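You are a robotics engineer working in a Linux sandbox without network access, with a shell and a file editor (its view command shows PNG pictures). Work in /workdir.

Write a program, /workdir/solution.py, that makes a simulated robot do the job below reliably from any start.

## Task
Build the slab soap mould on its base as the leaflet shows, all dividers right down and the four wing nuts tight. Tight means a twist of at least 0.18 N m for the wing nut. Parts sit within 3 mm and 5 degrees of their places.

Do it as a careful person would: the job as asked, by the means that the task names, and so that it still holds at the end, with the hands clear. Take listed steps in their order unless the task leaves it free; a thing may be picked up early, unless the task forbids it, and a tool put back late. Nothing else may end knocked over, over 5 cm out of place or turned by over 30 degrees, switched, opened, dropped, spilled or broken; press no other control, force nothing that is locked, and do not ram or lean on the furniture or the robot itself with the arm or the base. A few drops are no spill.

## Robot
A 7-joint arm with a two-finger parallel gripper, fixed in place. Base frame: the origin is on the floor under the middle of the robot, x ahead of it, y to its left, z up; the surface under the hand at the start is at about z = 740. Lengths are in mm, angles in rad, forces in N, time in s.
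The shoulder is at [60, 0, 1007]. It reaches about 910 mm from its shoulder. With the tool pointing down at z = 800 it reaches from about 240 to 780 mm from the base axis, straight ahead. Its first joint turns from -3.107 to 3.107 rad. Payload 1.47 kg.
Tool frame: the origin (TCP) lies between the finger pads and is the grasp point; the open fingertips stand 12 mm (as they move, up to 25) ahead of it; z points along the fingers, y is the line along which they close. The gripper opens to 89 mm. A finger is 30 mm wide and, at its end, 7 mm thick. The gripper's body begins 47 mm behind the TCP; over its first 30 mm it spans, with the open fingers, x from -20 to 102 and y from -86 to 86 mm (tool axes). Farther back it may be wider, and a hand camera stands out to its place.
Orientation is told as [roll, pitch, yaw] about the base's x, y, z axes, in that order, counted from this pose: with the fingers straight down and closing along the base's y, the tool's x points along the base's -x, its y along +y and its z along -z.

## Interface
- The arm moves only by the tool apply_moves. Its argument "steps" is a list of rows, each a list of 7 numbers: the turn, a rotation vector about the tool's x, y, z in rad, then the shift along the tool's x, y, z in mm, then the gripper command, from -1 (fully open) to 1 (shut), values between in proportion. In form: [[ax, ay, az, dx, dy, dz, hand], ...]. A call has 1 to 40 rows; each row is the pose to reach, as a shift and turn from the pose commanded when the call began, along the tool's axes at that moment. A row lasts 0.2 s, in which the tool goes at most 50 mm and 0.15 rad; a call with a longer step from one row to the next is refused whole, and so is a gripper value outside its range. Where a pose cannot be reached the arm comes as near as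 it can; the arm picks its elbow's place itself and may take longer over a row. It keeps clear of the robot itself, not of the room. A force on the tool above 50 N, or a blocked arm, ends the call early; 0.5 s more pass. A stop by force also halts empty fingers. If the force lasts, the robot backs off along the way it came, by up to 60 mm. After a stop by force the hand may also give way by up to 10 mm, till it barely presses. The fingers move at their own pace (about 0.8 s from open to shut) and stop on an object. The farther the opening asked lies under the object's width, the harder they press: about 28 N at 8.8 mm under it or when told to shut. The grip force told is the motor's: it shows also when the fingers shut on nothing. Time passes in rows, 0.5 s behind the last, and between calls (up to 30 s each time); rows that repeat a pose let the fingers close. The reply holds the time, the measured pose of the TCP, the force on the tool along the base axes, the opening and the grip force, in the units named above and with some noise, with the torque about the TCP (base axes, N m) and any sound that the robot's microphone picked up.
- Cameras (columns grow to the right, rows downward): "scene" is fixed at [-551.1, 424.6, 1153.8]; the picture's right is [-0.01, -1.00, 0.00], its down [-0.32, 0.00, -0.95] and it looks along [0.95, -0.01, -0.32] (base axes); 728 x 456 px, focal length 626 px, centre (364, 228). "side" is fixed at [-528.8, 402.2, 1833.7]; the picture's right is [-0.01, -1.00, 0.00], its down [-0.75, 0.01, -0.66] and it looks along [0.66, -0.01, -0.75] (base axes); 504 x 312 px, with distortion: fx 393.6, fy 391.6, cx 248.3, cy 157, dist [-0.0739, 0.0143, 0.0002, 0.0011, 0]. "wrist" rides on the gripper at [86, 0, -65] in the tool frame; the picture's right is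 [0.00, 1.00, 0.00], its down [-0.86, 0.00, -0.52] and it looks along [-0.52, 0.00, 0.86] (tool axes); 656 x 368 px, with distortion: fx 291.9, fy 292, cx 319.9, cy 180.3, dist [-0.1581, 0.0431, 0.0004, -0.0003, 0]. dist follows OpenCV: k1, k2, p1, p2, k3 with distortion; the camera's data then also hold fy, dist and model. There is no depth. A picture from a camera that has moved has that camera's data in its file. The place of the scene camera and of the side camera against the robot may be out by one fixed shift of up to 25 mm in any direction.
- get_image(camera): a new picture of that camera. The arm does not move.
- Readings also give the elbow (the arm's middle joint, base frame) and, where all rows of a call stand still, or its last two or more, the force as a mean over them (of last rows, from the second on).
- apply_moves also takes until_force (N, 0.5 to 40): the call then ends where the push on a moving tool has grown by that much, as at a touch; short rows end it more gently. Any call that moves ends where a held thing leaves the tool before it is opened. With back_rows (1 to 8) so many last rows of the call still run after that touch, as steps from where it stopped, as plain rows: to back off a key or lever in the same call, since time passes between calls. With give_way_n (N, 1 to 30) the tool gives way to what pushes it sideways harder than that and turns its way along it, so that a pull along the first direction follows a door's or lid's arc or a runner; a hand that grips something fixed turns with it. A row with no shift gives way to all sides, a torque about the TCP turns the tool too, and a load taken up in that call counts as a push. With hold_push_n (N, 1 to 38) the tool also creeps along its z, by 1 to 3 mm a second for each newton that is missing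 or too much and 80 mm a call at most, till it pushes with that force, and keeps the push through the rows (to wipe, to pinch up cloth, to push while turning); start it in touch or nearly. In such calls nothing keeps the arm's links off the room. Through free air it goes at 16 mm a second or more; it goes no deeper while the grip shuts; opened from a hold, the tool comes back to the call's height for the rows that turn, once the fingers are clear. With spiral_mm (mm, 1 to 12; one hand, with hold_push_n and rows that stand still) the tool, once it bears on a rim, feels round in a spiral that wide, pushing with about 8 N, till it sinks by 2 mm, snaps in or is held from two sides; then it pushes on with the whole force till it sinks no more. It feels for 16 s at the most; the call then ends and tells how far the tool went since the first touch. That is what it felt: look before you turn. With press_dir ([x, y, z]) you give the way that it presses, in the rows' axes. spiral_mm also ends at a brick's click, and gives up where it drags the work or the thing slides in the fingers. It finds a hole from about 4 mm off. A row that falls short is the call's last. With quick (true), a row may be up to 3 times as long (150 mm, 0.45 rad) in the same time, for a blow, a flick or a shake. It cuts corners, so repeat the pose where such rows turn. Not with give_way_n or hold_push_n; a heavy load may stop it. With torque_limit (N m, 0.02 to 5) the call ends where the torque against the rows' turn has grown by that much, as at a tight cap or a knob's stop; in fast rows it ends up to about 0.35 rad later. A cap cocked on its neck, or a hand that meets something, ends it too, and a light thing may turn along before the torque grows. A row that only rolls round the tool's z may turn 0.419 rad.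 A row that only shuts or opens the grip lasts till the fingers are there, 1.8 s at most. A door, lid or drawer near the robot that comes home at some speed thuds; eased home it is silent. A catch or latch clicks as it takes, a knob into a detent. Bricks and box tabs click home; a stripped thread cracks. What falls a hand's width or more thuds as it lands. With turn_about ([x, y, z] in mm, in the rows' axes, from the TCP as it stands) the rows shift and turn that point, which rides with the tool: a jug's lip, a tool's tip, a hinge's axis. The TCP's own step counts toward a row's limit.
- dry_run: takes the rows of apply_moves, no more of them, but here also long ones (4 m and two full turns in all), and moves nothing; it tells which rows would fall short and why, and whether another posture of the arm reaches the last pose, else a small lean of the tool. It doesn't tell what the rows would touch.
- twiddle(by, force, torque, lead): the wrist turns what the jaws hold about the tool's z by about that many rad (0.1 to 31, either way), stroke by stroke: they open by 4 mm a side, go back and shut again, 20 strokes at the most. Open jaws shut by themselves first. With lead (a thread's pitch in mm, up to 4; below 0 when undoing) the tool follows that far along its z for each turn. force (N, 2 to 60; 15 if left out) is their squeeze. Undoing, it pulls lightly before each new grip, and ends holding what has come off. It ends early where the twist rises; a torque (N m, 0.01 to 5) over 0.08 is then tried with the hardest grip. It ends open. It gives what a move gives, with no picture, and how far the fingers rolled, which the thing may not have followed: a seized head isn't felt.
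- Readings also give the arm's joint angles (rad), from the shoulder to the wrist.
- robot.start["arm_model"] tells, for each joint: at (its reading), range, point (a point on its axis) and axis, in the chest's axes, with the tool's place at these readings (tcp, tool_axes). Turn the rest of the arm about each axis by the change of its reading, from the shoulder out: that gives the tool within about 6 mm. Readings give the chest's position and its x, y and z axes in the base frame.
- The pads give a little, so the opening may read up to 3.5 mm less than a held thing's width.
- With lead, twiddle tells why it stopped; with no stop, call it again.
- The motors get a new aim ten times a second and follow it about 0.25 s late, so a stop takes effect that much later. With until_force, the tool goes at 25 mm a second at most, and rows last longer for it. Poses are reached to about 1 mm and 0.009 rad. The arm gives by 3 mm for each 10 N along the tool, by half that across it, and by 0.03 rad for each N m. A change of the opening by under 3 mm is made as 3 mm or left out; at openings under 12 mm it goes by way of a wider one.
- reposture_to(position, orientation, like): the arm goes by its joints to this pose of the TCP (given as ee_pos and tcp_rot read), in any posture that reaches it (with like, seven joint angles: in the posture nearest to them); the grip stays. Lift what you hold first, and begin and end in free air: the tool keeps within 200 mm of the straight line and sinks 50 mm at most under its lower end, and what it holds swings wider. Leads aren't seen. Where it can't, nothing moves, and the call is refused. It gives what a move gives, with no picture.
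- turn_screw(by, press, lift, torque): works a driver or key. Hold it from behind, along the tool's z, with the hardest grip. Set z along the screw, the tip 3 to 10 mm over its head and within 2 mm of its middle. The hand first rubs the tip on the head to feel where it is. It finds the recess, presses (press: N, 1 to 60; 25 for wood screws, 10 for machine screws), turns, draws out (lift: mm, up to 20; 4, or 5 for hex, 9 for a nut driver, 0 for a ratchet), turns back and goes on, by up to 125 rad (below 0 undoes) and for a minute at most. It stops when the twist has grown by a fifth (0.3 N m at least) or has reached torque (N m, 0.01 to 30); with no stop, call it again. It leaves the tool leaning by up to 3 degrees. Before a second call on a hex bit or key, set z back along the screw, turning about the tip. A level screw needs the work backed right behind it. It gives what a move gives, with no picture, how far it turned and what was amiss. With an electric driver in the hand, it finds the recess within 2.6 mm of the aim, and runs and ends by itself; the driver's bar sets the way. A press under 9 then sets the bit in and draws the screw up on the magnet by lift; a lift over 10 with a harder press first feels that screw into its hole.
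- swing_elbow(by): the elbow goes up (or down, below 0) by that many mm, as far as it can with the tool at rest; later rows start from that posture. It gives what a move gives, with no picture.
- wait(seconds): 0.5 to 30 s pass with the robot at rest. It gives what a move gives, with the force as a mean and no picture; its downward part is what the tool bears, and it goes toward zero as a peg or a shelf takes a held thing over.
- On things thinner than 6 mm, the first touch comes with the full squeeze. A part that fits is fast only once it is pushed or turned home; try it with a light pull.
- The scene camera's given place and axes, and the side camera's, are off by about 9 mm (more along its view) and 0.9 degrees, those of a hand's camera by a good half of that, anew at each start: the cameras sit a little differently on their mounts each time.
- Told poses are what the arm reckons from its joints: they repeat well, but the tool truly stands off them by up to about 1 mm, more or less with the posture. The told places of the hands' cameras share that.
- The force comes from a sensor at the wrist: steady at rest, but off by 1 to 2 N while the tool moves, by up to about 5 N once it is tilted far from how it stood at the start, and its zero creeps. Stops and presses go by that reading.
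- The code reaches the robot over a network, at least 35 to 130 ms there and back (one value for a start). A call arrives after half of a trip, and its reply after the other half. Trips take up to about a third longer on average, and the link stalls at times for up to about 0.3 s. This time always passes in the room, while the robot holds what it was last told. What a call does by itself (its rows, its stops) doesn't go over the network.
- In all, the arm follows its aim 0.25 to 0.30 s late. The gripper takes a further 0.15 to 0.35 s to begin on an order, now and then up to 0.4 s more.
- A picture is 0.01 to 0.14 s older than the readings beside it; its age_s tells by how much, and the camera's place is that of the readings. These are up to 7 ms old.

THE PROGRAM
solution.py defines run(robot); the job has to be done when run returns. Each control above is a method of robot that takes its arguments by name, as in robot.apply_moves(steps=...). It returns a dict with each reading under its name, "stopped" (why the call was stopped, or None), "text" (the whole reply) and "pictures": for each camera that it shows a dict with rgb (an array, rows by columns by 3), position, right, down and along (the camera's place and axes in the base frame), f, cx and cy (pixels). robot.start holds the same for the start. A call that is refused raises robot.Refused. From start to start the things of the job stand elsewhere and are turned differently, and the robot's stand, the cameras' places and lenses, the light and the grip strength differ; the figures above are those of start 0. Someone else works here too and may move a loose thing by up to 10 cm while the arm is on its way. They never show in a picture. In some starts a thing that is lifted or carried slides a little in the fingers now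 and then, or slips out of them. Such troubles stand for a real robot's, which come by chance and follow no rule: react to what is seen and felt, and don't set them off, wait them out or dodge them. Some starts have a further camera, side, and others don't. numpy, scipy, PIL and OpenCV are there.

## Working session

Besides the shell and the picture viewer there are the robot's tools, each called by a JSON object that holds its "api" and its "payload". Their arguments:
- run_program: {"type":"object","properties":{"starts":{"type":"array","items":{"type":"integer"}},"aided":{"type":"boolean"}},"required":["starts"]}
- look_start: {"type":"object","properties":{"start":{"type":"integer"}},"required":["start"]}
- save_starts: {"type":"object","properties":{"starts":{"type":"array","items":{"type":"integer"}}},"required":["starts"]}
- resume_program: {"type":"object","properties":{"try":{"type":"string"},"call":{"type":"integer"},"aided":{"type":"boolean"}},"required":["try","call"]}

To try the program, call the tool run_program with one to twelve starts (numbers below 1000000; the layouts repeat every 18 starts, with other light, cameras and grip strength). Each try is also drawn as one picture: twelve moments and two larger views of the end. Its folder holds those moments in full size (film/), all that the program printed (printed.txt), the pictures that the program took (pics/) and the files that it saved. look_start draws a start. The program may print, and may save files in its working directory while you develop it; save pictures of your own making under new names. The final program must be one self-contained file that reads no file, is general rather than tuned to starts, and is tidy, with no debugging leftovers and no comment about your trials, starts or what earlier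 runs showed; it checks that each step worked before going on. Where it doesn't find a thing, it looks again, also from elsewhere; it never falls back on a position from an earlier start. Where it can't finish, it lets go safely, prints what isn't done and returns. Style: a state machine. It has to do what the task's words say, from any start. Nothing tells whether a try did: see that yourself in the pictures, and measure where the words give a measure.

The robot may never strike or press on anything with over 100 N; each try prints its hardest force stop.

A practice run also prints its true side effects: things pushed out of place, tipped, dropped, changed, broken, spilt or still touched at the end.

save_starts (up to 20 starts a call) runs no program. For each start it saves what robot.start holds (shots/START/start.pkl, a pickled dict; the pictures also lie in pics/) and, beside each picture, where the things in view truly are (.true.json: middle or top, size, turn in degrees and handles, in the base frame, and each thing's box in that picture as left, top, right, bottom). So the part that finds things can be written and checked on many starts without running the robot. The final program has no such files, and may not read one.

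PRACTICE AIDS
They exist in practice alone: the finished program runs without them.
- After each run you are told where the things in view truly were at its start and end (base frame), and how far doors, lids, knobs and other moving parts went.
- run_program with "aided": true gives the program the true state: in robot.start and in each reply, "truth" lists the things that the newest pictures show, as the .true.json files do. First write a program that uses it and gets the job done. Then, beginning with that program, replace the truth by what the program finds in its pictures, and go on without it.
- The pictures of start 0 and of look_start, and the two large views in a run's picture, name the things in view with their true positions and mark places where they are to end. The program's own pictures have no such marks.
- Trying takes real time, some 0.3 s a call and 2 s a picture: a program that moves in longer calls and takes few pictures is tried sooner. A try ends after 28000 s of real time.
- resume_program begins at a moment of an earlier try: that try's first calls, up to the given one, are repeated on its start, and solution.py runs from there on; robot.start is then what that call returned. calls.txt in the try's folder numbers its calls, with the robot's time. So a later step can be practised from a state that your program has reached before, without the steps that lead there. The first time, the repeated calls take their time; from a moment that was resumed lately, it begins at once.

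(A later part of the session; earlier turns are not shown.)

```bash
cd /workdir && cat src/00_head.py src/10_geometry.py src/30_parts.py
```

```text
"""Builds the slab soap mould: boards, dividers, clamp bars and wing nuts.

Lengths are in mm and angles in rad. A pose is a 4 x 4 matrix in the robot's base frame.
A part's own frame has its origin in the middle of its underside, x along its length,
z up and, for the boards, the grooves on +y.
"""
import heapq
import itertools
import math

import cv2
import numpy as np
from scipy import ndimage, optimize
from scipy.spatial.transform import Rotation

TABLE = 740.0
UP = np.array([0.0, 0.0, 1.0])


class Setback(Exception):
    """A step did not work; it may be tried again."""


# ---------------------------------------------------------------- geometry

def spin(vector):
    """Rotation matrix of a rotation vector."""
    return cv2.Rodrigues(np.asarray(vector, float))[0]


def spin_of(matrix):
    """Rotation vector of a rotation matrix or of a pose."""
    return Rotation.from_matrix(matrix[..., :3, :3]).as_rotvec()


def pose(x=0.0, y=0.0, z=0.0, yaw=0.0, pitch=0.0, roll=0.0):
    out = np.eye(4)
    out[:3, :3] = spin([0, 0, yaw]) @ spin([0, pitch, 0]) @ spin([roll, 0, 0])
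    out[:3, 3] = x, y, z
    return out


def nudge(six):
    """Pose of a shift and a rotation vector."""
    out = np.eye(4)
    out[:3, :3] = spin(six[3:])
    out[:3, 3] = six[:3]
    return out


def inverse(frame):
    return np.linalg.inv(frame)


def place(frame, points):
    return np.asarray(points, float) @ frame[:3, :3].T + frame[:3, 3]


def lifted(frame, height):
    return pose(z=height) @ frame


def heading(frame):
    return math.atan2(frame[1, 0], frame[0, 0])


def wrap(angle, period=2 * math.pi):
    return (angle + period / 2) % period - period / 2


def apart(a, b):
    """Level distance between two poses."""
    return float(np.linalg.norm(a[:2, 3] - b[:2, 3]))


def unit(vectors):
    return vectors / np.maximum(np.linalg.norm(vectors, axis=-1, keepdims=True), 1e-9)


class Boxes:
    """A set of boxes: their poses, half sizes and a skin that is laid round each."""

    def __init__(self, frames, halves, skins=0.0):
        self.frames = np.asarray(frames, float).reshape(-1, 4, 4)
        self.halves = np.asarray(halves, float).reshape(-1, 3)
        self.skins = np.zeros(len(self.halves)) + skins

    @classmethod
    def spanning(cls, *spans):
        """Boxes along the axes, each given as (x0, x1, y0, y1, z0, z1)."""
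        spans = np.array(spans, float).reshape(-1, 3, 2)
        return cls([pose(*middle) for middle in spans.mean(2)], abs(np.diff(spans)) / 2)

    @classmethod
    def joined(cls, sets):
        sets = [cls([], []), *sets]
        return cls(*(np.concatenate([getattr(s, name) for s in sets])
                     for name in ("frames", "halves", "skins")))

    def at(self, frames):
        """The set as carried by one pose, or a copy of it for each of several poses."""
        frames = np.reshape(frames, (-1, 1, 4, 4))
        count = len(frames)
        return Boxes(frames @ self.frames, np.tile(self.halves, (count, 1)),
                     np.tile(self.skins, count))

    def grown(self, skin):
        return Boxes(self.frames, self.halves, self.skins + skin)

    def gaps(self, others, enough=80.0):
        """For each box, a lower bound of its distance from all the others."""
        out = np.full(len(self.halves), enough)
        local = np.einsum("mji,nmj->nmi", others.frames[:, :3, :3],
                          self.frames[:, None, :3, 3] - others.frames[None, :, :3, 3])
        rough = np.linalg.norm(np.maximum(abs(local) - others.halves, 0), axis=2)
        rough -= (np.linalg.norm(self.halves, axis=1) + self.skins)[:, None] + others.skins
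        i, j = np.nonzero(rough < enough)
        turn = np.einsum("kji,kjl->kil", self.frames[i, :3, :3], others.frames[j, :3, :3])
        mine = (abs(np.einsum("kil,kl->ki", turn, local[i, j])) - self.halves[i]
                - np.einsum("kil,kl->ki", abs(turn), others.halves[j]))
        theirs = (abs(local[i, j]) - others.halves[j]
                  - np.einsum("kil,ki->kl", abs(turn), self.halves[i]))
        gap = np.maximum(*(np.linalg.norm(np.maximum(g, 0), axis=1) + np.minimum(g.max(1), 0)
                           for g in (mine, theirs)))
        near = np.flatnonzero(gap < 3)
        turn, mine, theirs = turn[near], self.halves[i[near]], others.halves[j[near]]
        axes = unit(np.cross(np.eye(3)[:, None], turn.transpose(0, 2, 1)[:, None]) + 1e-6)
        axes = axes.reshape(-1, 9, 3)
        skew = (abs(axes @ turn @ local[i[near], j[near], :, None]) - abs(axes) @ mine[..., None]
                - abs(axes @ turn) @ theirs[..., None])
        gap[near] = np.maximum(gap[near], skew.max((1, 2)))
        np.minimum.at(out, i, gap - self.skins[i] - others.skins[j])
        return out

    def hide(self, eye, points):
        """Which of the points a box hides from the eye."""
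        turn = self.frames[:, :3, :3]
        start = np.einsum("mji,mj->mi", turn, eye - self.frames[:, :3, 3])
        way = np.einsum("mji,nj->nmi", turn, points - eye)
        way[abs(way) < 1e-9] = 1e-9
        reach = (self.halves + self.skins[:, None]) * np.sign(way)
        enter, leave = ((-reach - start) / way).max(2), ((reach - start) / way).min(2)
        return ((enter < leave) & (enter < 1) & (leave > 0)).any(1)


NOTHING = Boxes([], [])


# ---------------------------------------------------------------- the parts

class Material:
    """How a material looks.

    The tint weighs red, green and blue so that a top face outshines what lies round it.
    The hue is the logarithms of its red and of its blue over its green.
    """

    def __init__(self, tint, hue):
        self.tint, self.hue = np.float32(tint), np.float32(hue)


PALE = Material((0.34, 0.33, 0.33), (0.02, -0.02))
WOOD = Material((0.7, 0.0, -0.7), (0.42, -0.76))
DARK_WOOD = Material((1.2, -1.4, -0.3), (0.65, -0.65))
GREEN = Material((-1.0, 2.0, -1.0), (-0.49, -0.45))

PLATE = 21.5
STUD_TOP = 103.0
STUDS = [(x, y) for y in (-90.0, 90.0) for x in (-134.0, 134.0)]
CROSS_GROOVES = (-66.0, -22.0, 22.0, 66.0)
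LONG_GROOVES = (-27.0, 27.0)
END_GROOVE = 114.0
RACK_FLOOR = 6.0
# The share of the rack that holds one divider, in that divider's frame.
RACK_SLOT = Boxes.spanning((-62, 62, -15, 15, -RACK_FLOOR, 0),
                           (-57, -38, -15, 15, 0, 14), (38, 57, -15, 15, 0, 14))


class Kind:
    """A kind of part: its solid, and points along the rims of its top faces.

    A rim is (start, end, drop, sheer): the face lies to its left and the wall under it is drop
    deep. A sheer rim looks the same as its wall.
    """

    def __init__(self, name, size, material, spans, rims, spacing=4.0):
        self.name, self.size, self.material = name, np.array(size, float), material
        self.solid = Boxes.spanning(*spans)
        rows = []
        for start, end, drop, sheer in rims:
            way = np.subtract(end, start)
            length = np.linalg.norm(way)
            count = max(round(length / spacing), 2 if length > 3.5 else 1)
            margin = min(1.5, length * 0.4) if count > 1 else length / 2
            rows += [(start + way * along / length, np.cross(UP, way) / length, drop, sheer)
                     for along in np.linspace(margin, length - margin, count)]
        self.points, self.inward, self.drops, self.sheer = map(np.array, zip(*rows))


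def rims_round(outline, height, drop):
    corners = np.c_[np.array(outline, float), np.full(len(outline), height)]
    return [(start, end, drop, False) for start, end in zip(corners, np.roll(corners, -1, 0))]


def oblong(x0, x1, width):
    return [(x0, -width / 2), (x1, -width / 2), (x1, width / 2), (x0, width / 2)]


def hole(x, diameter):
    angles = -np.arange(12) * math.pi / 6
    return np.c_[np.cos(angles), np.sin(angles)] * diameter / 2 / math.cos(math.pi / 12) + (x, 0)


def board_kind(name, length, thick, grooves, depth, holes):
    outline = oblong(-length / 2, length / 2, thick)
    for x, width in sorted(grooves, reverse=True):
        outline[-1:-1] = [(x + width / 2, thick / 2), (x + width / 2, thick / 2 - depth),
                          (x - width / 2, thick / 2 - depth), (x - width / 2, thick / 2)]
    rims = [rim for line in [outline] + [hole(x, 9) for x in holes]
            for rim in rims_round(line, 50, 50)]
    solid = [(-length / 2, length / 2, -thick / 2, thick / 2, 0, 50)]
    return Kind(name, (length, thick, 50), WOOD, solid, rims)


def divider_kind(name, length, tab, slots, material):
    cuts = sorted([-length / 2, length / 2, -tab / 2, tab / 2]
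                  + [x + side for x in slots for side in (-3.5, 3.5)])
    tops = [(a, b, 46) for a, b in zip(cuts[::2], cuts[1::2])] + [(3 - tab / 2, tab / 2 - 3, 66)]
    rims = [rim for a, b, z in tops for rim in rims_round(oblong(a, b, 4), z, z)[::2]]
    for side in (-1, 1):
        ends = [(side * length / 2, 46, 46)] + [(x - side * 2.5, 45, 22) for x in slots]
        rims += [((x, -2 * side, z), (x, 2 * side, z), drop, True) for x, z, drop in ends]
    solid = [(-length / 2, length / 2, -2, 2, 0, 44.5), (-tab / 2, tab / 2, -2, 2, 44.5, 66)]
    return Kind(name, (length, 4, 66), material, solid, rims, spacing=3.0)


BASE = Kind("base", (314, 210, PLATE), PALE,
            [(-158, 158, -106, 106, 0, PLATE)]
            + [(x - 4, x + 4, y - 4, y + 4, PLATE, STUD_TOP) for x, y in STUDS],
            rims_round(oblong(-157, 157, 210), PLATE, PLATE), spacing=6.0)
SIDE = board_kind("side board", 308, 22,
                  [(x, 5) for x in CROSS_GROOVES] + [(-END_GROOVE, 13), (END_GROOVE, 13)],
                  5, (-134, 134))
END = board_kind("end board", 166, 12, [(x, 5) for x in LONG_GROOVES], 4, ())
LONG = divider_kind("long divider", 222, 26, CROSS_GROOVES, GREEN)
CROSS = divider_kind("cross divider", 166, 30, (), PALE)
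DIVIDERS = (LONG, CROSS)
BAR = Kind("clamp bar", (210, 40, 15), DARK_WOOD, [(-105, 105, -20, 20, 0, 15)],
           [rim for line in (oblong(-105, 105, 40), hole(-90, 10), hole(90, 10))
            for rim in rims_round(line, 15, 15)])
NUT = Kind("wing nut", (39, 4, 20), PALE,
           [(-8, 8, -8, 8, 0, 10), (-19.5, -7.5, -2, 2, 2, 20), (7.5, 19.5, -2, 2, 2, 20)],
           rims_round(hole(0, 15.6)[::-1], 10, 0) + rims_round(hole(0, 8.2), 10, 0))


class Part:
    """One part: where it is, the grips that failed on it, and its seat once it is built in."""

    def __init__(self, kind, frame, has_fallen=False):
        self.kind, self.frame, self.has_fallen, self.seat = kind, frame, has_fallen, None
        self.spurned, self.is_held = [], False
        self.needs_sight = has_fallen or kind is NUT

    @property
    def middle(self):
        return place(self.frame, UP * self.kind.size[2] / 2)

    @property
    def solid(self):
        return self.kind.solid.at(self.frame)


def solids(parts, but=None):
    return Boxes.joined(part.solid for part in parts if part is not but)


def carry_along(parts, frame):
    """Moves the first part to the pose, and the others with it."""
    move = frame @ inverse(parts[0].frame)
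    for part in parts:
        part.frame = move @ part.frame
```

```bash
cd /workdir && cat src/60_arm.py src/70_scene.py
```

```text
# ---------------------------------------------------------------- moving the arm

def best_posture(tools, hand, obstacles, room):
    """Joint angles for a row of tool poses, all with one swing of the elbow, or None."""
    best, best_worth = None, -math.inf
    for swing in SWINGS:
        joints, reached = postures(tools, swing)
        if not reached.all() or abs(np.diff(joints, axis=0)).max(initial=0) > 2.5:
            continue
        gap = clearance(joints, hand, obstacles).min()
        worth = min(gap, 30) - 10 * abs(swing) - 60 * max(abs(joints[:, 6]).max() - 2.7, 0)
        if gap >= room and worth > best_worth:
            best, best_worth = joints, worth
        if best_worth > 29:
            break
    return best


def waypoints(start, goal):
    """Postures by way of which the arm may get from start to goal, and the toll for each.

    The cheapest are low and between the two ends, from where a part would not fall far.
    """
    ends = links([start, goal])[:, 7]
    detours = [(rise, 0, 0) for rise in (25, 50, 85, 120)]
    detours += [(30, 0.25, 0), (60, 0.25, 0), (100, 0.25, 0), (120, 0.5, 0)]
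    detours += [(35, 0, 20), (60, 0, 40), (120, 0, 80), (200, 0, 120), (60, 0, 160)]
    tools = [pose(*((other - tool)[:2, 3] * share + unit(SHOULDER[:2] - tool[:2, 3]) * back), rise)
             @ tool for tool, other in (ends, ends[::-1]) for rise, share, back in detours]
    near_ends, reached = solve_joints(np.array(tools), np.repeat([start, goal], len(detours), 0))
    swung = [start + [first, -share * start[1], third, 0, 0, 0, 0]
             for first, share, third in ((0.4, 0, 0), (0, 0, 0.7), (0.3, 0.5, 0.5))]
    upright = [[first, 0, bearing - first, 1.6, 0, 1.54, roll]
               for bearing in np.linspace(-0.4, 1.7, 8) for roll in (start[6], goal[6])
               for first in (start[0], bearing)]
    nodes = np.concatenate([near_ends[reached], swung, upright])
    tolls = np.full(len(nodes), 700.0)
    tolls[:reached.sum()] = 40 + (np.array(2 * detours) @ [1.5, 0, 3])[reached]
    inside = ((nodes > LOWEST + 0.1) & (nodes < HIGHEST - 0.1)).all(1)
    return nodes[inside], tolls[inside]


def plan_route(start, goal, hand, obstacles, room):
    """Joint waypoints from start to goal that keep away from the obstacles, or None."""
    ends = np.array([start, goal])
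    end_gaps = clearance(ends, hand, obstacles)

    def length(a, b):
        return np.linalg.norm((a - b) * [500, 500, 200, 350, 150, 200, 110], axis=-1)

    def is_free(a, b):
        joints = np.linspace(a, b, int(length(a, b) / 15) + 2)
        needed = (end_gaps - 2 + 0.15 * length(joints[:, None], ends)).min(1)
        return (clearance(joints, hand, obstacles) >= np.minimum(needed, room)).all()

    if is_free(start, goal):
        return [goal]
    nodes, tolls = waypoints(start, goal)
    clear = clearance(nodes, hand, obstacles) > 12
    nodes, tolls = np.concatenate([ends, nodes[clear]]), np.r_[0, 0, tolls[clear]]
    queue, done = [(0.0, 0.0, [0])], set()
    while queue:
        _, cost, path = heapq.heappop(queue)
        here = path[-1]
        if here in done or (here and not is_free(nodes[path[-2]], nodes[here])):
            continue
        if here == 1:
            return list(nodes[path[1:]])
        done.add(here)
        for k in set(range(len(nodes))) - done:
            so_far = cost + length(nodes[here], nodes[k]) + tolls[k]
            heapq.heappush(queue, (so_far + length(nodes[k], goal), so_far, path + [k]))
    return None


class Arm:
    """The robot's controls in terms of poses, with its newest readings."""

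    def __init__(self, robot):
        self.robot = robot
        self.lens = Lens()
        self.read(robot.start)
        self.aim = self.tool
        self.opening = self.width

    def read(self, reply):
        roll, pitch, yaw = reply["tcp_rot"]
        self.tool = pose(*reply["ee_pos"], yaw, pitch, roll) @ FINGERS_DOWN
        self.joints = np.array(reply["joint angles"])
        self.force, self.torque = np.array(reply["ft_force"]), np.array(reply["torque"])
        self.width, self.stopped = reply["grip_width"], reply["stopped"]

    def follow(self, poses, **options):
        """Takes the tool through the poses, a row each. Tells whether it got to the end."""
        shut = min(max(1 - 2 * self.opening / WIDEST, -1), 1)
        shifts = [inverse(self.aim) @ frame for frame in poses]
        rows = [[*map(float, spin_of(shift)), *map(float, shift[:3, 3]), shut] for shift in shifts]
        self.read(self.robot.apply_moves(steps=rows, **options))
        start, self.aim = self.aim, poses[-1]
        if self.stopped and "until_force" in options:
            way = unit(self.aim[:3, 3] - start[:3, 3])
            self.aim = pose(*(way * (way @ (self.tool[:3, 3] - self.aim[:3, 3])))) @ self.aim
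        elif self.stopped or "hold_push_n" in options:
            self.aim = self.tool
        return self.is_on_aim(12, 0.04) and not self.stopped

    def is_on_aim(self, shift, turn):
        """Whether the tool stands so near its aim; if not, its pose counts as the aim."""
        miss = inverse(self.aim) @ self.tool
        if np.linalg.norm(miss[:3, 3]) > shift or np.linalg.norm(spin_of(miss)) > turn:
            self.aim = self.tool
            return False
        return True

    def glide(self, goal, step=25.0, turn=0.12, **options):
        """Takes the tool to the goal along a straight line."""
        shift = inverse(self.aim) @ goal
        six = np.r_[shift[:3, 3], spin_of(shift)]
        count = int(max(np.linalg.norm(six[:3]) / step, np.linalg.norm(six[3:]) / turn)) + 1
        poses = [self.aim @ nudge(six * k / count) for k in range(1, count + 1)]
        return all(self.follow(poses[k:k + 40], **options) for k in range(0, count, 40))

    def creep(self, goal, **options):
        """Glides to the goal, making up for how the tool now stands off its aim."""
        return self.glide(goal @ inverse(self.tool) @ self.aim, **options)

    def rise(self, height, **options):
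        return self.glide(lifted(self.aim, height), **options)

    def roll(self, angle, step, lead=0.0, **options):
        """Turns the tool about its own axis, clockwise for a positive angle, like a screw."""
        count = int(abs(angle) / step) + 1
        angles = np.arange(1, count + 1) * angle / count
        return self.follow([self.aim @ pose(z=lead * a / (2 * math.pi), yaw=a) for a in angles],
                           **options)

    def set_opening(self, opening):
        self.opening = opening
        self.follow([self.aim] * 2)

    def travel(self, goal, hand, obstacles):
        """Goes to the goal's joint angles round the obstacles."""
        route = (plan_route(self.joints, goal, hand, obstacles, 30)
                 or plan_route(self.joints, goal, hand, obstacles, 12))
        if route is None:
            raise Setback("no clear way for the arm")
        for start, end in zip([self.joints] + route, route):
            count = int(abs(end - start)[:6].max() / 0.9) + 1
            for here, there in itertools.pairwise(np.linspace(start, end, count + 1)):
                try:
                    self.repose(there)
                except self.robot.Refused:
                    self.trace(here, there)

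    def trace(self, start, end):
        """Takes the tool along the way that it has between two postures."""
        count = int(abs(end - start) @ [25, 25, 25, 20, 10, 10, 8]) + 1
        poses = list(links(np.linspace(start, end, count + 1)[1:])[:, 7])
        if not all(self.follow(poses[k:k + 20]) for k in range(0, count, 20)):
            raise Setback("the arm could not follow its way")

    def repose(self, joints):
        goal = links(joints)[0, 7]
        angles = Rotation.from_matrix((goal @ FINGERS_DOWN)[:3, :3]).as_euler("xyz")
        self.read(self.robot.reposture_to(position=goal[:3, 3].tolist(),
                                          orientation=angles.tolist(), like=joints.tolist()))
        self.aim = self.tool if self.stopped else goal
        if self.stopped:
            raise Setback(f"the arm was stopped on its way ({self.stopped})")

    def rest(self, seconds=0.5):
        self.read(self.robot.wait(seconds=seconds))

    def picture(self):
        self.rest()
        self.is_on_aim(1.6, 0.012)
        picture = self.robot.get_image(camera="wrist")["pictures"]["wrist"]
        return View(picture, self.lens, self.tool, max(self.width, 0))


# ---------------------------------------------------------------- the scene

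QUARTER = math.pi / 2
# The leaflet's steps: each kind of part with its seats in the base's frame.
SEATS = {SIDE: [pose(0, -90, PLATE), pose(0, 90, PLATE, math.pi)],
         END: [pose(side * END_GROOVE, 0, PLATE, side * QUARTER) for side in (-1, 1)],
         LONG: [pose(0, y, PLATE) for y in LONG_GROOVES],
         CROSS: [pose(x, 0, PLATE, QUARTER) for x in CROSS_GROOVES],
         BAR: [pose(x, 0, PLATE + 50, QUARTER) for x in (-134, 134)],
         NUT: [pose(x, y, PLATE + 65) for x, y in STUDS]}
HANDLED = (SIDE, END, LONG, CROSS, BAR)
# The kind whose grooves take a part's ends; the other parts go on the studs.
GUIDES = {END: SIDE, LONG: END, CROSS: SIDE}
PLAY_SPREAD = on_table(0.6, 0.003)
# The column under the shoulder and the pole of the robot's stand.
STAND = Boxes.spanning((0, 120, -60, 60, 0, 920), (-135, -85, 110, 160, 0, 2000))


def reach_to(frame):
    return apart(frame, pose(*SHOULDER))


def bearing_of(point):
    return math.atan2(point[1] - SHOULDER[1], point[0] - SHOULDER[0])


class Scene:
    """What is known of the bench and of the things on it."""

    def __init__(self, bench):
        self.bench = bench
        self.rack = self.leaflet = NOTHING
        self.clutter = Boxes.spanning((-2500, 0, 0, BENCH_DEPTH, 0, 150),
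                                      (-2500, 0, 250, BENCH_DEPTH, 0, 275)).at(bench)
        self.base = None
        self.loose, self.built = [], []

    @property
    def mould(self):
        return [self.base, *self.built] if self.base else []

    @property
    def parts(self):
        return self.mould + self.loose

    def update(self, views):
        """Finds the mould, the loose parts and the other things anew in views of the bench."""
        area = (self.bench, -BENCH_SPAN, 0, -40, 560)
        is_untouched = self.base is None
        if is_untouched:
            self.base = find_base(views, area)
            self.bench = find_bench(views)
        else:
            self.find_mould(views, area)
        before, self.loose = self.loose, []
        for kind in HANDLED:
            if self.free_seats(kind):
                near = (self.bench, -560, 0, -20, 560) if kind in DIVIDERS else area
                self.loose += find_parts(kind, len(self.free_seats(kind)), views, near, self.parts)
        if not is_untouched:
            self.find_disturbed(views, before)
        slots = [part.frame for part in self.loose if part.kind in DIVIDERS and not part.has_fallen]
        self.rack = Boxes.joined([self.rack, RACK_SLOT.at(slots)])
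        known = Boxes.joined([solids(self.parts), self.rack])
        self.leaflet, self.clutter = other_things(views, self.bench, known)
        known = Boxes.joined([known, self.leaflet, self.clutter])
        self.loose += find_nuts(len(self.free_seats(NUT)), views, self.bench, known)
        for part, earlier in itertools.product(self.loose, before):
            if apart(part.frame, earlier.frame) < 8:
                part.spurned = earlier.spurned

    def find_disturbed(self, views, before):
        """Keeps the parts that truly stand as they were laid out, and looks for the others."""
        doubtful = [part for part in self.loose
                    if fit([Part(part.kind, part.frame)], views, solids(self.parts, part),
                           CLOSELY_PLACED / 15, Creases) < 0.7]
        self.loose = [part for part in self.loose if part not in doubtful]
        for kind in HANDLED:
            missing = len(self.free_seats(kind)) - sum(part.kind is kind for part in self.loose)
            guesses = [part.frame for part in doubtful + before if part.kind is kind]
            self.loose += find_fallen(kind, missing, views, self.bench, self.parts, self.leaflet,
                                      guesses)

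    def find_mould(self, views, area):
        """Looks for the mould where it was, and then all over the area."""
        home = self.base.frame
        for guess in [self.base, *candidates(BASE, 3, views, area)]:
            turn = wrap(heading(guess.frame) - heading(home), math.pi)
            carry_along(self.mould, pose(*guess.frame[:2, 3], home[2, 3], heading(home) + turn))
            if self.refit_mould(views, NOTHING, on_table(5, 0.02)):
                return
        carry_along(self.mould, home)
        raise Setback("the mould is not to be seen")

    def refit_mould(self, views, others, spread):
        """Fits the mould as a whole, then each part within its play. Tells if it is there."""
        for part in self.built:
            part.frame = self.base.frame @ part.seat
        fit(self.mould, views, others, spread)
        for part in self.mould:
            fit([part], views, Boxes.joined([others, solids(self.mould, part)]), PLAY_SPREAD)
        return fit(self.mould, views, others, PLAY_SPREAD / 10) > 0.5

    def obstacles(self, but=None, sunk=0.0):
        """All that the arm has to avoid; the clutter, whose height is a bound, can be sunk."""
        room = Boxes.spanning((WALL_GAP, 500, -1500, 1200, -800, 1500),
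                              (-2500, 500, BENCH_DEPTH, 1200, -800, 1500),
                              (-2500, 0, 0, BENCH_DEPTH, -200, 0)).at(self.bench)
        return Boxes.joined([room, STAND, self.rack, self.leaflet, self.clutter.at(pose(z=-sunk)),
                             solids(self.parts, but)])

    def things(self, but):
        """All that is on the bench, but for some parts."""
        return Boxes.joined([self.rack, self.leaflet, self.clutter,
                             solids(part for part in self.parts if part not in but)])

    def room_at(self, boxes, frames, but, extra=NOTHING):
        """For each pose of the boxes, their gap to the bench's edges and to the things on it."""
        others = Boxes.joined([self.things(but), extra])
        placed = boxes.at(frames)
        local = inverse(self.bench) @ placed.frames
        extent = np.einsum("nij,nj->ni", abs(local[:, :2, :3]), placed.halves)
        gaps = [placed.gaps(others), -local[:, 0, 3] - extent[:, 0], local[:, 1, 3] - extent[:, 1]]
        return np.min(gaps, 0).reshape(len(frames), -1).min(1)

    def free_seats(self, kind):
        """The seats for a kind of part that are not yet taken, the nearest first."""
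        taken = [part.seat for part in self.built if part.kind is kind]
        free = [seat for seat in SEATS[kind] if all(apart(seat, other) > 1 for other in taken)]
        return sorted(free, key=lambda seat: reach_to(self.base.frame @ seat))

    def due(self):
        """The kind of part that is to be built in next, or None."""
        return next((kind for kind in SEATS if self.free_seats(kind)), None)

    def guides(self, kind):
        return [part for part in self.built if part.kind is GUIDES.get(kind)]

    def target(self, kind, seat):
        """Pose that a part has to take in its seat, going by the parts that guide it."""
        guides = self.guides(kind)
        if not guides:
            return self.base.frame @ seat
        ends = []
        for end in place(seat, [(-kind.size[0] / 2, 0, 0), (kind.size[0] / 2, 0, 0)]):
            guide = min(guides, key=lambda part: np.linalg.norm(part.seat[:3, 3] - end))
            ends.append(place(guide.frame @ inverse(guide.seat), end))
        along = ends[1] - ends[0]
        return pose(*np.mean(ends, 0), math.atan2(along[1], along[0]))

    def entry(self, kind):
        """How high over its seat a part first meets what guides it."""
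        return 50.0 if kind in GUIDES else STUD_TOP - SEATS[kind][0][2, 3]
```

```bash
cd /workdir && cat src/75_grasps.py
```

```text
# ---------------------------------------------------------------- planning grips and places

PITCHES = (0.0, 0.17, -0.17, 0.35, -0.35, 0.52, -0.52)
# Where the fingertips may take a part: places along it, and their height over its underside.
HOLDS = {SIDE: [(x, z) for z in (12, 22) for x in (0, 30, -30, 60, -60)],
         END: [(x, z) for z in (12, 24, 34) for x in (0, 25, -25, 50, -50, 68, -68)],
         LONG: [(0, 26), (0, 40), (44, 24), (-44, 24)],
         CROSS: [(0, 26), (0, 40)],
         BAR: [(x, 2.5) for x in (0, 25, -25, 50, -50)]}
SPARE_HOLDS = {SIDE: [(x, 35) for x in (0, 30, -30, 60, -60)],
               END: [],
               LONG: [(0, 52), (44, 35), (-44, 35), (88, 26), (-88, 26)],
               CROSS: [(0, 52), (54, 24), (-54, 24), (54, 35), (-54, 35)],
               BAR: [(x, 7) for x in (0, 25, -25, 50, -50)]}
FLAT_HOLDS = {SIDE: (0, 40, -40), END: (0, 40, -40), LONG: (44, -44, 88, -88),
              CROSS: (50, -50, 66, -66), BAR: (0, 40, -40)}
PLAY = 11.0
# How high a part is lifted, and how high it arrives over the mouth of its seat or over the bench.
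LIFT = 65.0
HOVER = 36.0
DESCENT = 45.0
# How much lower than it was taken a part may come to hang in the fingers.
SAG = 27.0
NUT_SPAN = NUT.size[0]
# The last joint's angle at which the hand begins to turn a nut.
FIRST_ROLL = -1.7


class Grip:
    """The tool's pose in a part's frame, and the part's width between the pads.

    A grip that feels goes on down until the fingers touch what the part lies on. Where the
    fingers would not fit into the mould, the part is let go so many mm short of its seat.
    """

    def __init__(self, tips, width, feels=False, short=0.0):
        self.tool = tips @ FINGERS_DOWN @ pose(z=-tip_reach(width))
        self.width, self.hand = width, hand_boxes(width + PLAY)
        self.feels, self.short = feels, short

    def pinched(self, tool):
        """The tool's pose nearest to the given one in which the pads lie flat on the part."""
        across = self.tool[:3, 1]
        flat = np.eye(3) - np.outer(across, across)
        ahead = unit(flat @ tool[:3, 2])
        origin = self.tool[:3, 3] + flat @ (tool[:3, 3] - self.tool[:3, 3])
        return np.vstack([np.c_[np.cross(across, ahead), across, ahead, origin], [0, 0, 0, 1]])


def drawn_back(tool, distance):
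    """The tool's pose after backing off along its pads, as nearly upward as they allow."""
    across, ahead = tool[:3, 1], tool[:3, 2]
    return pose(*distance * unit(UP - across * across[2] - ahead * abs(across[2]))) @ tool


def leaning_grips(holds, pitches=PITCHES, shifts=(0,), frame=np.eye(4), feels=False):
    """Grips for holds (x, y, z, yaw, width), the upright ones first.

    A shift brings the hold nearer to the fingertips' lower corner.
    """
    rated = []
    for hold, pitch, shift, flip in itertools.product(holds, pitches, shifts, (0, math.pi)):
        x, y, z, yaw, width = hold
        if shift * pitch >= 0:
            lowest = 2.5 + (15 - abs(shift)) * abs(math.sin(pitch))
            tips = frame @ pose(x, y, max(z, lowest), yaw + flip, pitch) @ pose(-shift)
            rated.append((abs(x) / 3 + 2 * abs(z - holds[0][2]) + 60 * abs(pitch),
                          Grip(tips, width, feels)))
    return [grip for _, grip in sorted(rated, key=lambda pair: pair[0])]


def face_grips(kind, holds):
    return [grip for grip in leaning_grips([(x, 0, z, 0, kind.size[1]) for x, z in holds])
            if grip.hand.at(grip.tool).gaps(kind.solid).min() > 2]


def tab_grips(kind):
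    """Grips across a divider's tab, for a hand that leans out of the divider's plane."""
    leans_and_corners = [(0.0, -9, 50), (0.45, -6, 56), (0.8, -4, 58), (0.96, 0.2, 58),
                         (0.8, 0.2, 58), (1.2, 0.2, 60)]
    return [Grip(pose(yaw=side) @ pose(0, y, z, QUARTER, lean) @ pose(15, yaw=flip),
                 2 * kind.solid.halves[1, 0], y > 0, 25.0)
            for lean, y, z in leans_and_corners for side in (0, math.pi) for flip in (0, math.pi)]


def on_face(kind, side):
    """How a part rests on the bench when its +y (side 1) or its -y (side -1) looks up."""
    return pose(0, side * kind.solid.halves[0, 2], kind.size[1] / 2, roll=side * QUARTER)


def edge_grips(kind, places):
    """Grips across the height of a part that lies on one of its faces."""
    width = 46 if kind in DIVIDERS else kind.size[2]
    holds = [(x, 0, z, 0, width) for z in {0, int(kind.size[1] / 8) * 4} for x in places]
    return [grip for side in (1, -1) for grip in leaning_grips(
        holds, PITCHES[:5], frame=inverse(on_face(kind, side)), feels=kind in DIVIDERS)]


GRIPS = {kind: face_grips(kind, holds) for kind, holds in HOLDS.items()}
GRIPS[NUT] = leaning_grips([(0, 0, 11, 0, 4)], [0.0])
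# For parts that have fallen: grips to seat them, to shift them and to stand them up.
SPARE_GRIPS = {kind: GRIPS[kind] + face_grips(kind, SPARE_HOLDS[kind])
               + (tab_grips(kind) if kind in DIVIDERS else []) for kind in HANDLED}
FLAT_GRIPS = {kind: edge_grips(kind, places) for kind, places in FLAT_HOLDS.items()}
RAISING_GRIPS = {kind: edge_grips(kind, (60, -60)) for kind in (SIDE, END, BAR)}


def shifting_grips(rest):
    """Grips that only shift a nut. They may stand askew to it, as the pads turn it into line."""
    grips = []
    for skew, off in ((0.0, 8), (0.3, 5), (-0.3, 5)):
        if rest is UPRIGHT:
            holds = [(0, 0, 4, skew, 16), (0, 0, 5, QUARTER + skew, NUT_SPAN)]
            grips += leaning_grips(holds, PITCHES, (-off, off))
            grips += leaning_grips([(x, 0, 11, skew, 4) for x in (-23, 23)], PITCHES[:3])
        else:
            by_tips, by_ends = (0, -4.25, 3, QUARTER + skew, NUT_SPAN), (0, 0, 3, skew, 20)
            grips += leaning_grips([by_tips], PITCHES, (-off, off), inverse(rest), True)
            grips += leaning_grips([by_ends], PITCHES[:5], (0,), inverse(rest), True)
    return grips


def righting_grips(rest):
    """Grips on the wing tips of a fallen nut, in which it can be turned towards its foot.

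    The hand leans towards the wings, and the fingers' lower corner stands beside their tips.
    """
    leans = [(0.175, 12), (0.35, 10), (0.52, 8)][:1 if rest is TIPPED else 3]
    corners = [pose(0, -4.25 - beside, 2.2, QUARTER, -lean) for lean, beside in leans]
    return [Grip(inverse(rest) @ corner @ pose(15), NUT_SPAN, True) for corner in corners]


# Let go like this, a nut falls on its foot.
NEARLY_UPRIGHT = pose(z=6, roll=0.384)
HANDLES = leaning_grips([(0, 0, 32, 0, SIDE.size[1])], [0.0])


def suits(grip, rest):
    """Whether the hand stays over the bench when it takes a part that rests so."""
    bench = Boxes.spanning((-500, 500, -500, 500, -500, 0))
    return grip.hand.at(rest @ grip.tool).gaps(bench).min() > 1


class Transfer:
    """How a part gets to a goal: the grip, and the arm's postures over both ends."""

    def __init__(self, part, grip, over_part, goal, over_goal, seat=None, flip=None):
        self.part, self.grip, self.over_part = part, grip, over_part
        self.goal, self.over_goal, self.seat, self.flip = goal, over_goal, seat, flip
        self.origin, self.hold = part.frame, grip.tool


class Planner:
    """Finds grips and places that the arm can reach without touching anything."""

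    def __init__(self, scene, part, sunk=0, keep_free=NOTHING):
        self.scene, self.part, self.keep_free = scene, part, keep_free
        self.obstacles = scene.obstacles(part, sunk)
        self.grips = (SPARE_GRIPS if part.has_fallen else GRIPS)[part.kind]

    def run_from(self, tool, grip, end):
        """The posture at the end of a clear straight run of the tool, or None."""
        is_near = reach_to(tool @ pose(z=-247)) < 715 and tool[2, 2] < 0.1
        if not is_near or grip.hand.at(tool).gaps(self.obstacles).min() < 1:
            return None
        joints = best_posture(np.linspace(tool, end, 4), grip.hand, self.obstacles, 1.0)
        return None if joints is None else joints[-1]

    def taking_from(self, frame, grip):
        return self.run_from(frame @ grip.tool, grip, drawn_back(frame @ grip.tool, LIFT))

    def lowering_to(self, frame, grip, height):
        return self.run_from(frame @ grip.tool, grip, lifted(frame @ grip.tool, height))

    def comes_free(self, grip):
        """Whether the part can be drawn out from among the others in this grip."""
        part, tool = self.part, self.part.frame @ grip.tool
        way = [drawn_back(tool, distance) @ inverse(grip.tool) for distance in (8, 20, 40)]
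        return part.kind.solid.at(way).gaps(solids(self.scene.parts, part)).min() > -2

    def takings(self, grips):
        """Those of the grips that can take the part where it is, each with its posture."""
        part = self.part
        for grip in grips:
            if grip not in part.spurned and (part.seat is not None or self.comes_free(grip)):
                over_part = self.taking_from(part.frame, grip)
                if over_part is not None:
                    yield grip, over_part

    def seatings(self, grip):
        """(goal, posture, seat, flip) for the free seats that the grip allows."""
        scene, kind = self.scene, self.part.kind
        for seat in scene.free_seats(kind):
            target = scene.target(kind, seat)
            if kind is NUT:
                first = bearing_of(target[:3, 3]) - FIRST_ROLL - heading(target @ grip.tool)
                turns = [first] if self.can_screw(target @ pose(yaw=first) @ grip.tool) else []
            else:
                turns = [0.0] if kind in (SIDE, END) else [0.0, math.pi]
            for flip in (pose(yaw=turn) for turn in turns):
                over_goal = self.lowering_to(lifted(target @ flip, grip.short), grip,
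                                             scene.entry(kind) + HOVER - grip.short)
                if over_goal is not None:
                    yield target @ flip, over_goal, seat, flip

    def can_screw(self, tool):
        sweep = np.array([tool @ pose(yaw=roll) for roll in np.arange(-0.5, 4.1, 0.3)])
        hand = hand_boxes(NUT_SPAN + PLAY)
        return reach_to(tool) < 685 and best_posture(sweep, hand, self.obstacles, 3.0) is not None

    def free_places(self, rest):
        """Poses on the free bench for the part, resting as given, the handiest first."""
        spots = [self.scene.bench @ pose(x, y)
                 for x in np.arange(-900, -90, 30.0) for y in np.arange(60, 400, 30.0)]
        spots.sort(key=lambda spot: abs(reach_to(spot) - 430) + apart(spot, self.part.frame) / 4)
        turns = np.radians(sorted(range(-150, 181, 30), key=abs))
        goals = [pose(*spot[:3, 3], heading(self.part.frame) + turn) @ rest
                 for spot in spots for turn in turns]
        rooms = self.scene.room_at(self.part.kind.solid, goals, [self.part], self.keep_free)
        return [goal for least, most in ((30, math.inf), (12, 30))
                for goal, room in zip(goals, rooms) if least < room <= most]

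    def edge_places(self):
        """Poses in which the part stands askew on the bench's front edge, one end over it."""
        goals = [self.scene.bench @ pose(x, 18, 0, yaw) for x in np.arange(-1000, -90, 25.0)
                 for yaw in np.radians([45, 135, -45, -135, 35, 145, -35, -145, 60, 120, -60, -120])]
        goals.sort(key=lambda goal: abs(reach_to(goal) - 520))
        others = self.scene.things([self.part])
        return [goal for goal in goals if self.part.kind.solid.at(goal).gaps(others).min() > 15]

    def direct(self):
        """The transfer of the part to a seat in one grip, or None."""
        if self.part.kind is NUT and rest_of(self.part) is not UPRIGHT:
            return None
        for grip, over_part in self.takings(self.grips):
            for seating in self.seatings(grip):
                return Transfer(self.part, grip, over_part, *seating)
        return None

    def aside(self, grips, goals, next_grip, falling=np.eye(4), tries=2):
        """The transfer of the part to a place where the next grip can take it, or None.

        Once let go there, it may move on by falling.
        """
        for grip, over_part in itertools.islice(self.takings(grips), tries):
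            for goal in goals[:600]:
                over_goal = self.lowering_to(goal, grip, DESCENT)
                if over_goal is not None and self.taking_from(goal @ falling, next_grip) is not None:
                    return Transfer(self.part, grip, over_part, goal, over_goal)
        return None

    def resting(self):
        """The rest on the bench that is nearest to the part's own, and the grips to shift it in."""
        part, upward = self.part, self.part.frame[2, 1]
        if part.kind is NUT:
            return rest_of(part), shifting_grips(rest_of(part))
        if abs(upward) < 0.7:
            return UPRIGHT, [] if part.kind in DIVIDERS else self.grips
        return on_face(part.kind, np.sign(upward)), FLAT_GRIPS[part.kind]

    def shift(self, next_grip=None):
        """The transfer of the part, resting as it does, to a handier place, or None."""
        rest, grips = self.resting()
        next_grip = next_grip or next((grip for grip in grips if suits(grip, rest)), None)
        return next_grip and self.aside(grips, self.free_places(rest), next_grip)

    def indirect(self):
        """The transfer that brings the part nearer to a state in which it can be seated."""
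        kind, (rest, _) = self.part.kind, self.resting()
        later_rest = rest if kind in DIVIDERS else UPRIGHT
        wanted = next((grip for grip in self.grips
                       if suits(grip, later_rest) and any(self.seatings(grip))), None)
        if wanted is None:
            return None
        if rest is later_rest:
            return self.shift(wanted)
        if kind is not NUT:
            grips = [grip for grip in RAISING_GRIPS[kind] if suits(grip, rest)]
            return self.aside(grips, self.edge_places(), wanted, tries=8) or self.shift(grips[0])
        if rest is TIPPED:
            let_go, fallen, next_grip = lifted(LYING, 4), LYING, righting_grips(LYING)[0]
        else:
            let_go, fallen, next_grip = NEARLY_UPRIGHT, UPRIGHT, wanted
        grips = righting_grips(rest)
        return (self.aside(grips, self.free_places(let_go), next_grip, inverse(let_go) @ fallen)
                or self.shift(grips[0]))


def plan_transfer(scene, parts):
    """The best transfer for one of the parts, or None."""
    for way, sunk, part in itertools.product((Planner.direct, Planner.indirect), (0, 65), parts):
        transfer = way(Planner(scene, part, sunk))
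        if transfer:
            return transfer
    return None


def useful_slide(scene, parts, across, ignored):
    """The shift of the mould, clear of all but the ignored parts, that lets parts be seated."""
    home = scene.base.frame

    def worth(slide):
        carry_along(scene.mould, slide @ home)
        planners = [Planner(scene, part) for part in parts]
        if parts[0].kind is NUT:
            count = len(list(planners[0].seatings(GRIPS[NUT][0])))
        else:
            count = any(planner.direct() for planner in planners)
        carry_along(scene.mould, home)
        return count

    best, most = None, worth(np.eye(4))
    enough = len(scene.free_seats(NUT)) if parts[0].kind is NUT else 1
    for sign in (-1, 1):
        slides = [pose(*(sign * step * across)) for step in range(10, 160, 10)]
        rooms = scene.room_at(solids(scene.mould), slides, scene.mould + ignored)
        free = slides[:np.argmin(np.r_[rooms, 0] > 8)]
        for slide, further in zip(free, free[1:] + free[-1:]):
            if most < enough and (count := worth(slide)) > most:
                best, most = further, count
    return best


def plan_slide(scene, parts):
    """The transfer of the near side board that slides the mould to where a part can be seated.

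    If a loose part is in the way of that, the transfer that clears it away.
    """
    handle = min(scene.guides(END), key=lambda side: reach_to(side.frame), default=None)
    taking = handle and next(Planner(scene, handle).takings(HANDLES), None)
    if not taking:
        return None
    slide = useful_slide(scene, parts, handle.frame[:3, 1], [])
    if slide is not None:
        return Transfer(handle, *taking, slide @ handle.frame, None)
    movable = [part for part in scene.loose if part.kind not in DIVIDERS]
    slide = useful_slide(scene, parts, handle.frame[:3, 1], movable)
    if slide is None:
        return None
    slid = solids(scene.mould).at(slide)
    return Planner(scene, min(movable, key=lambda part: part.solid.gaps(slid).min()),
                   keep_free=slid).shift()
```

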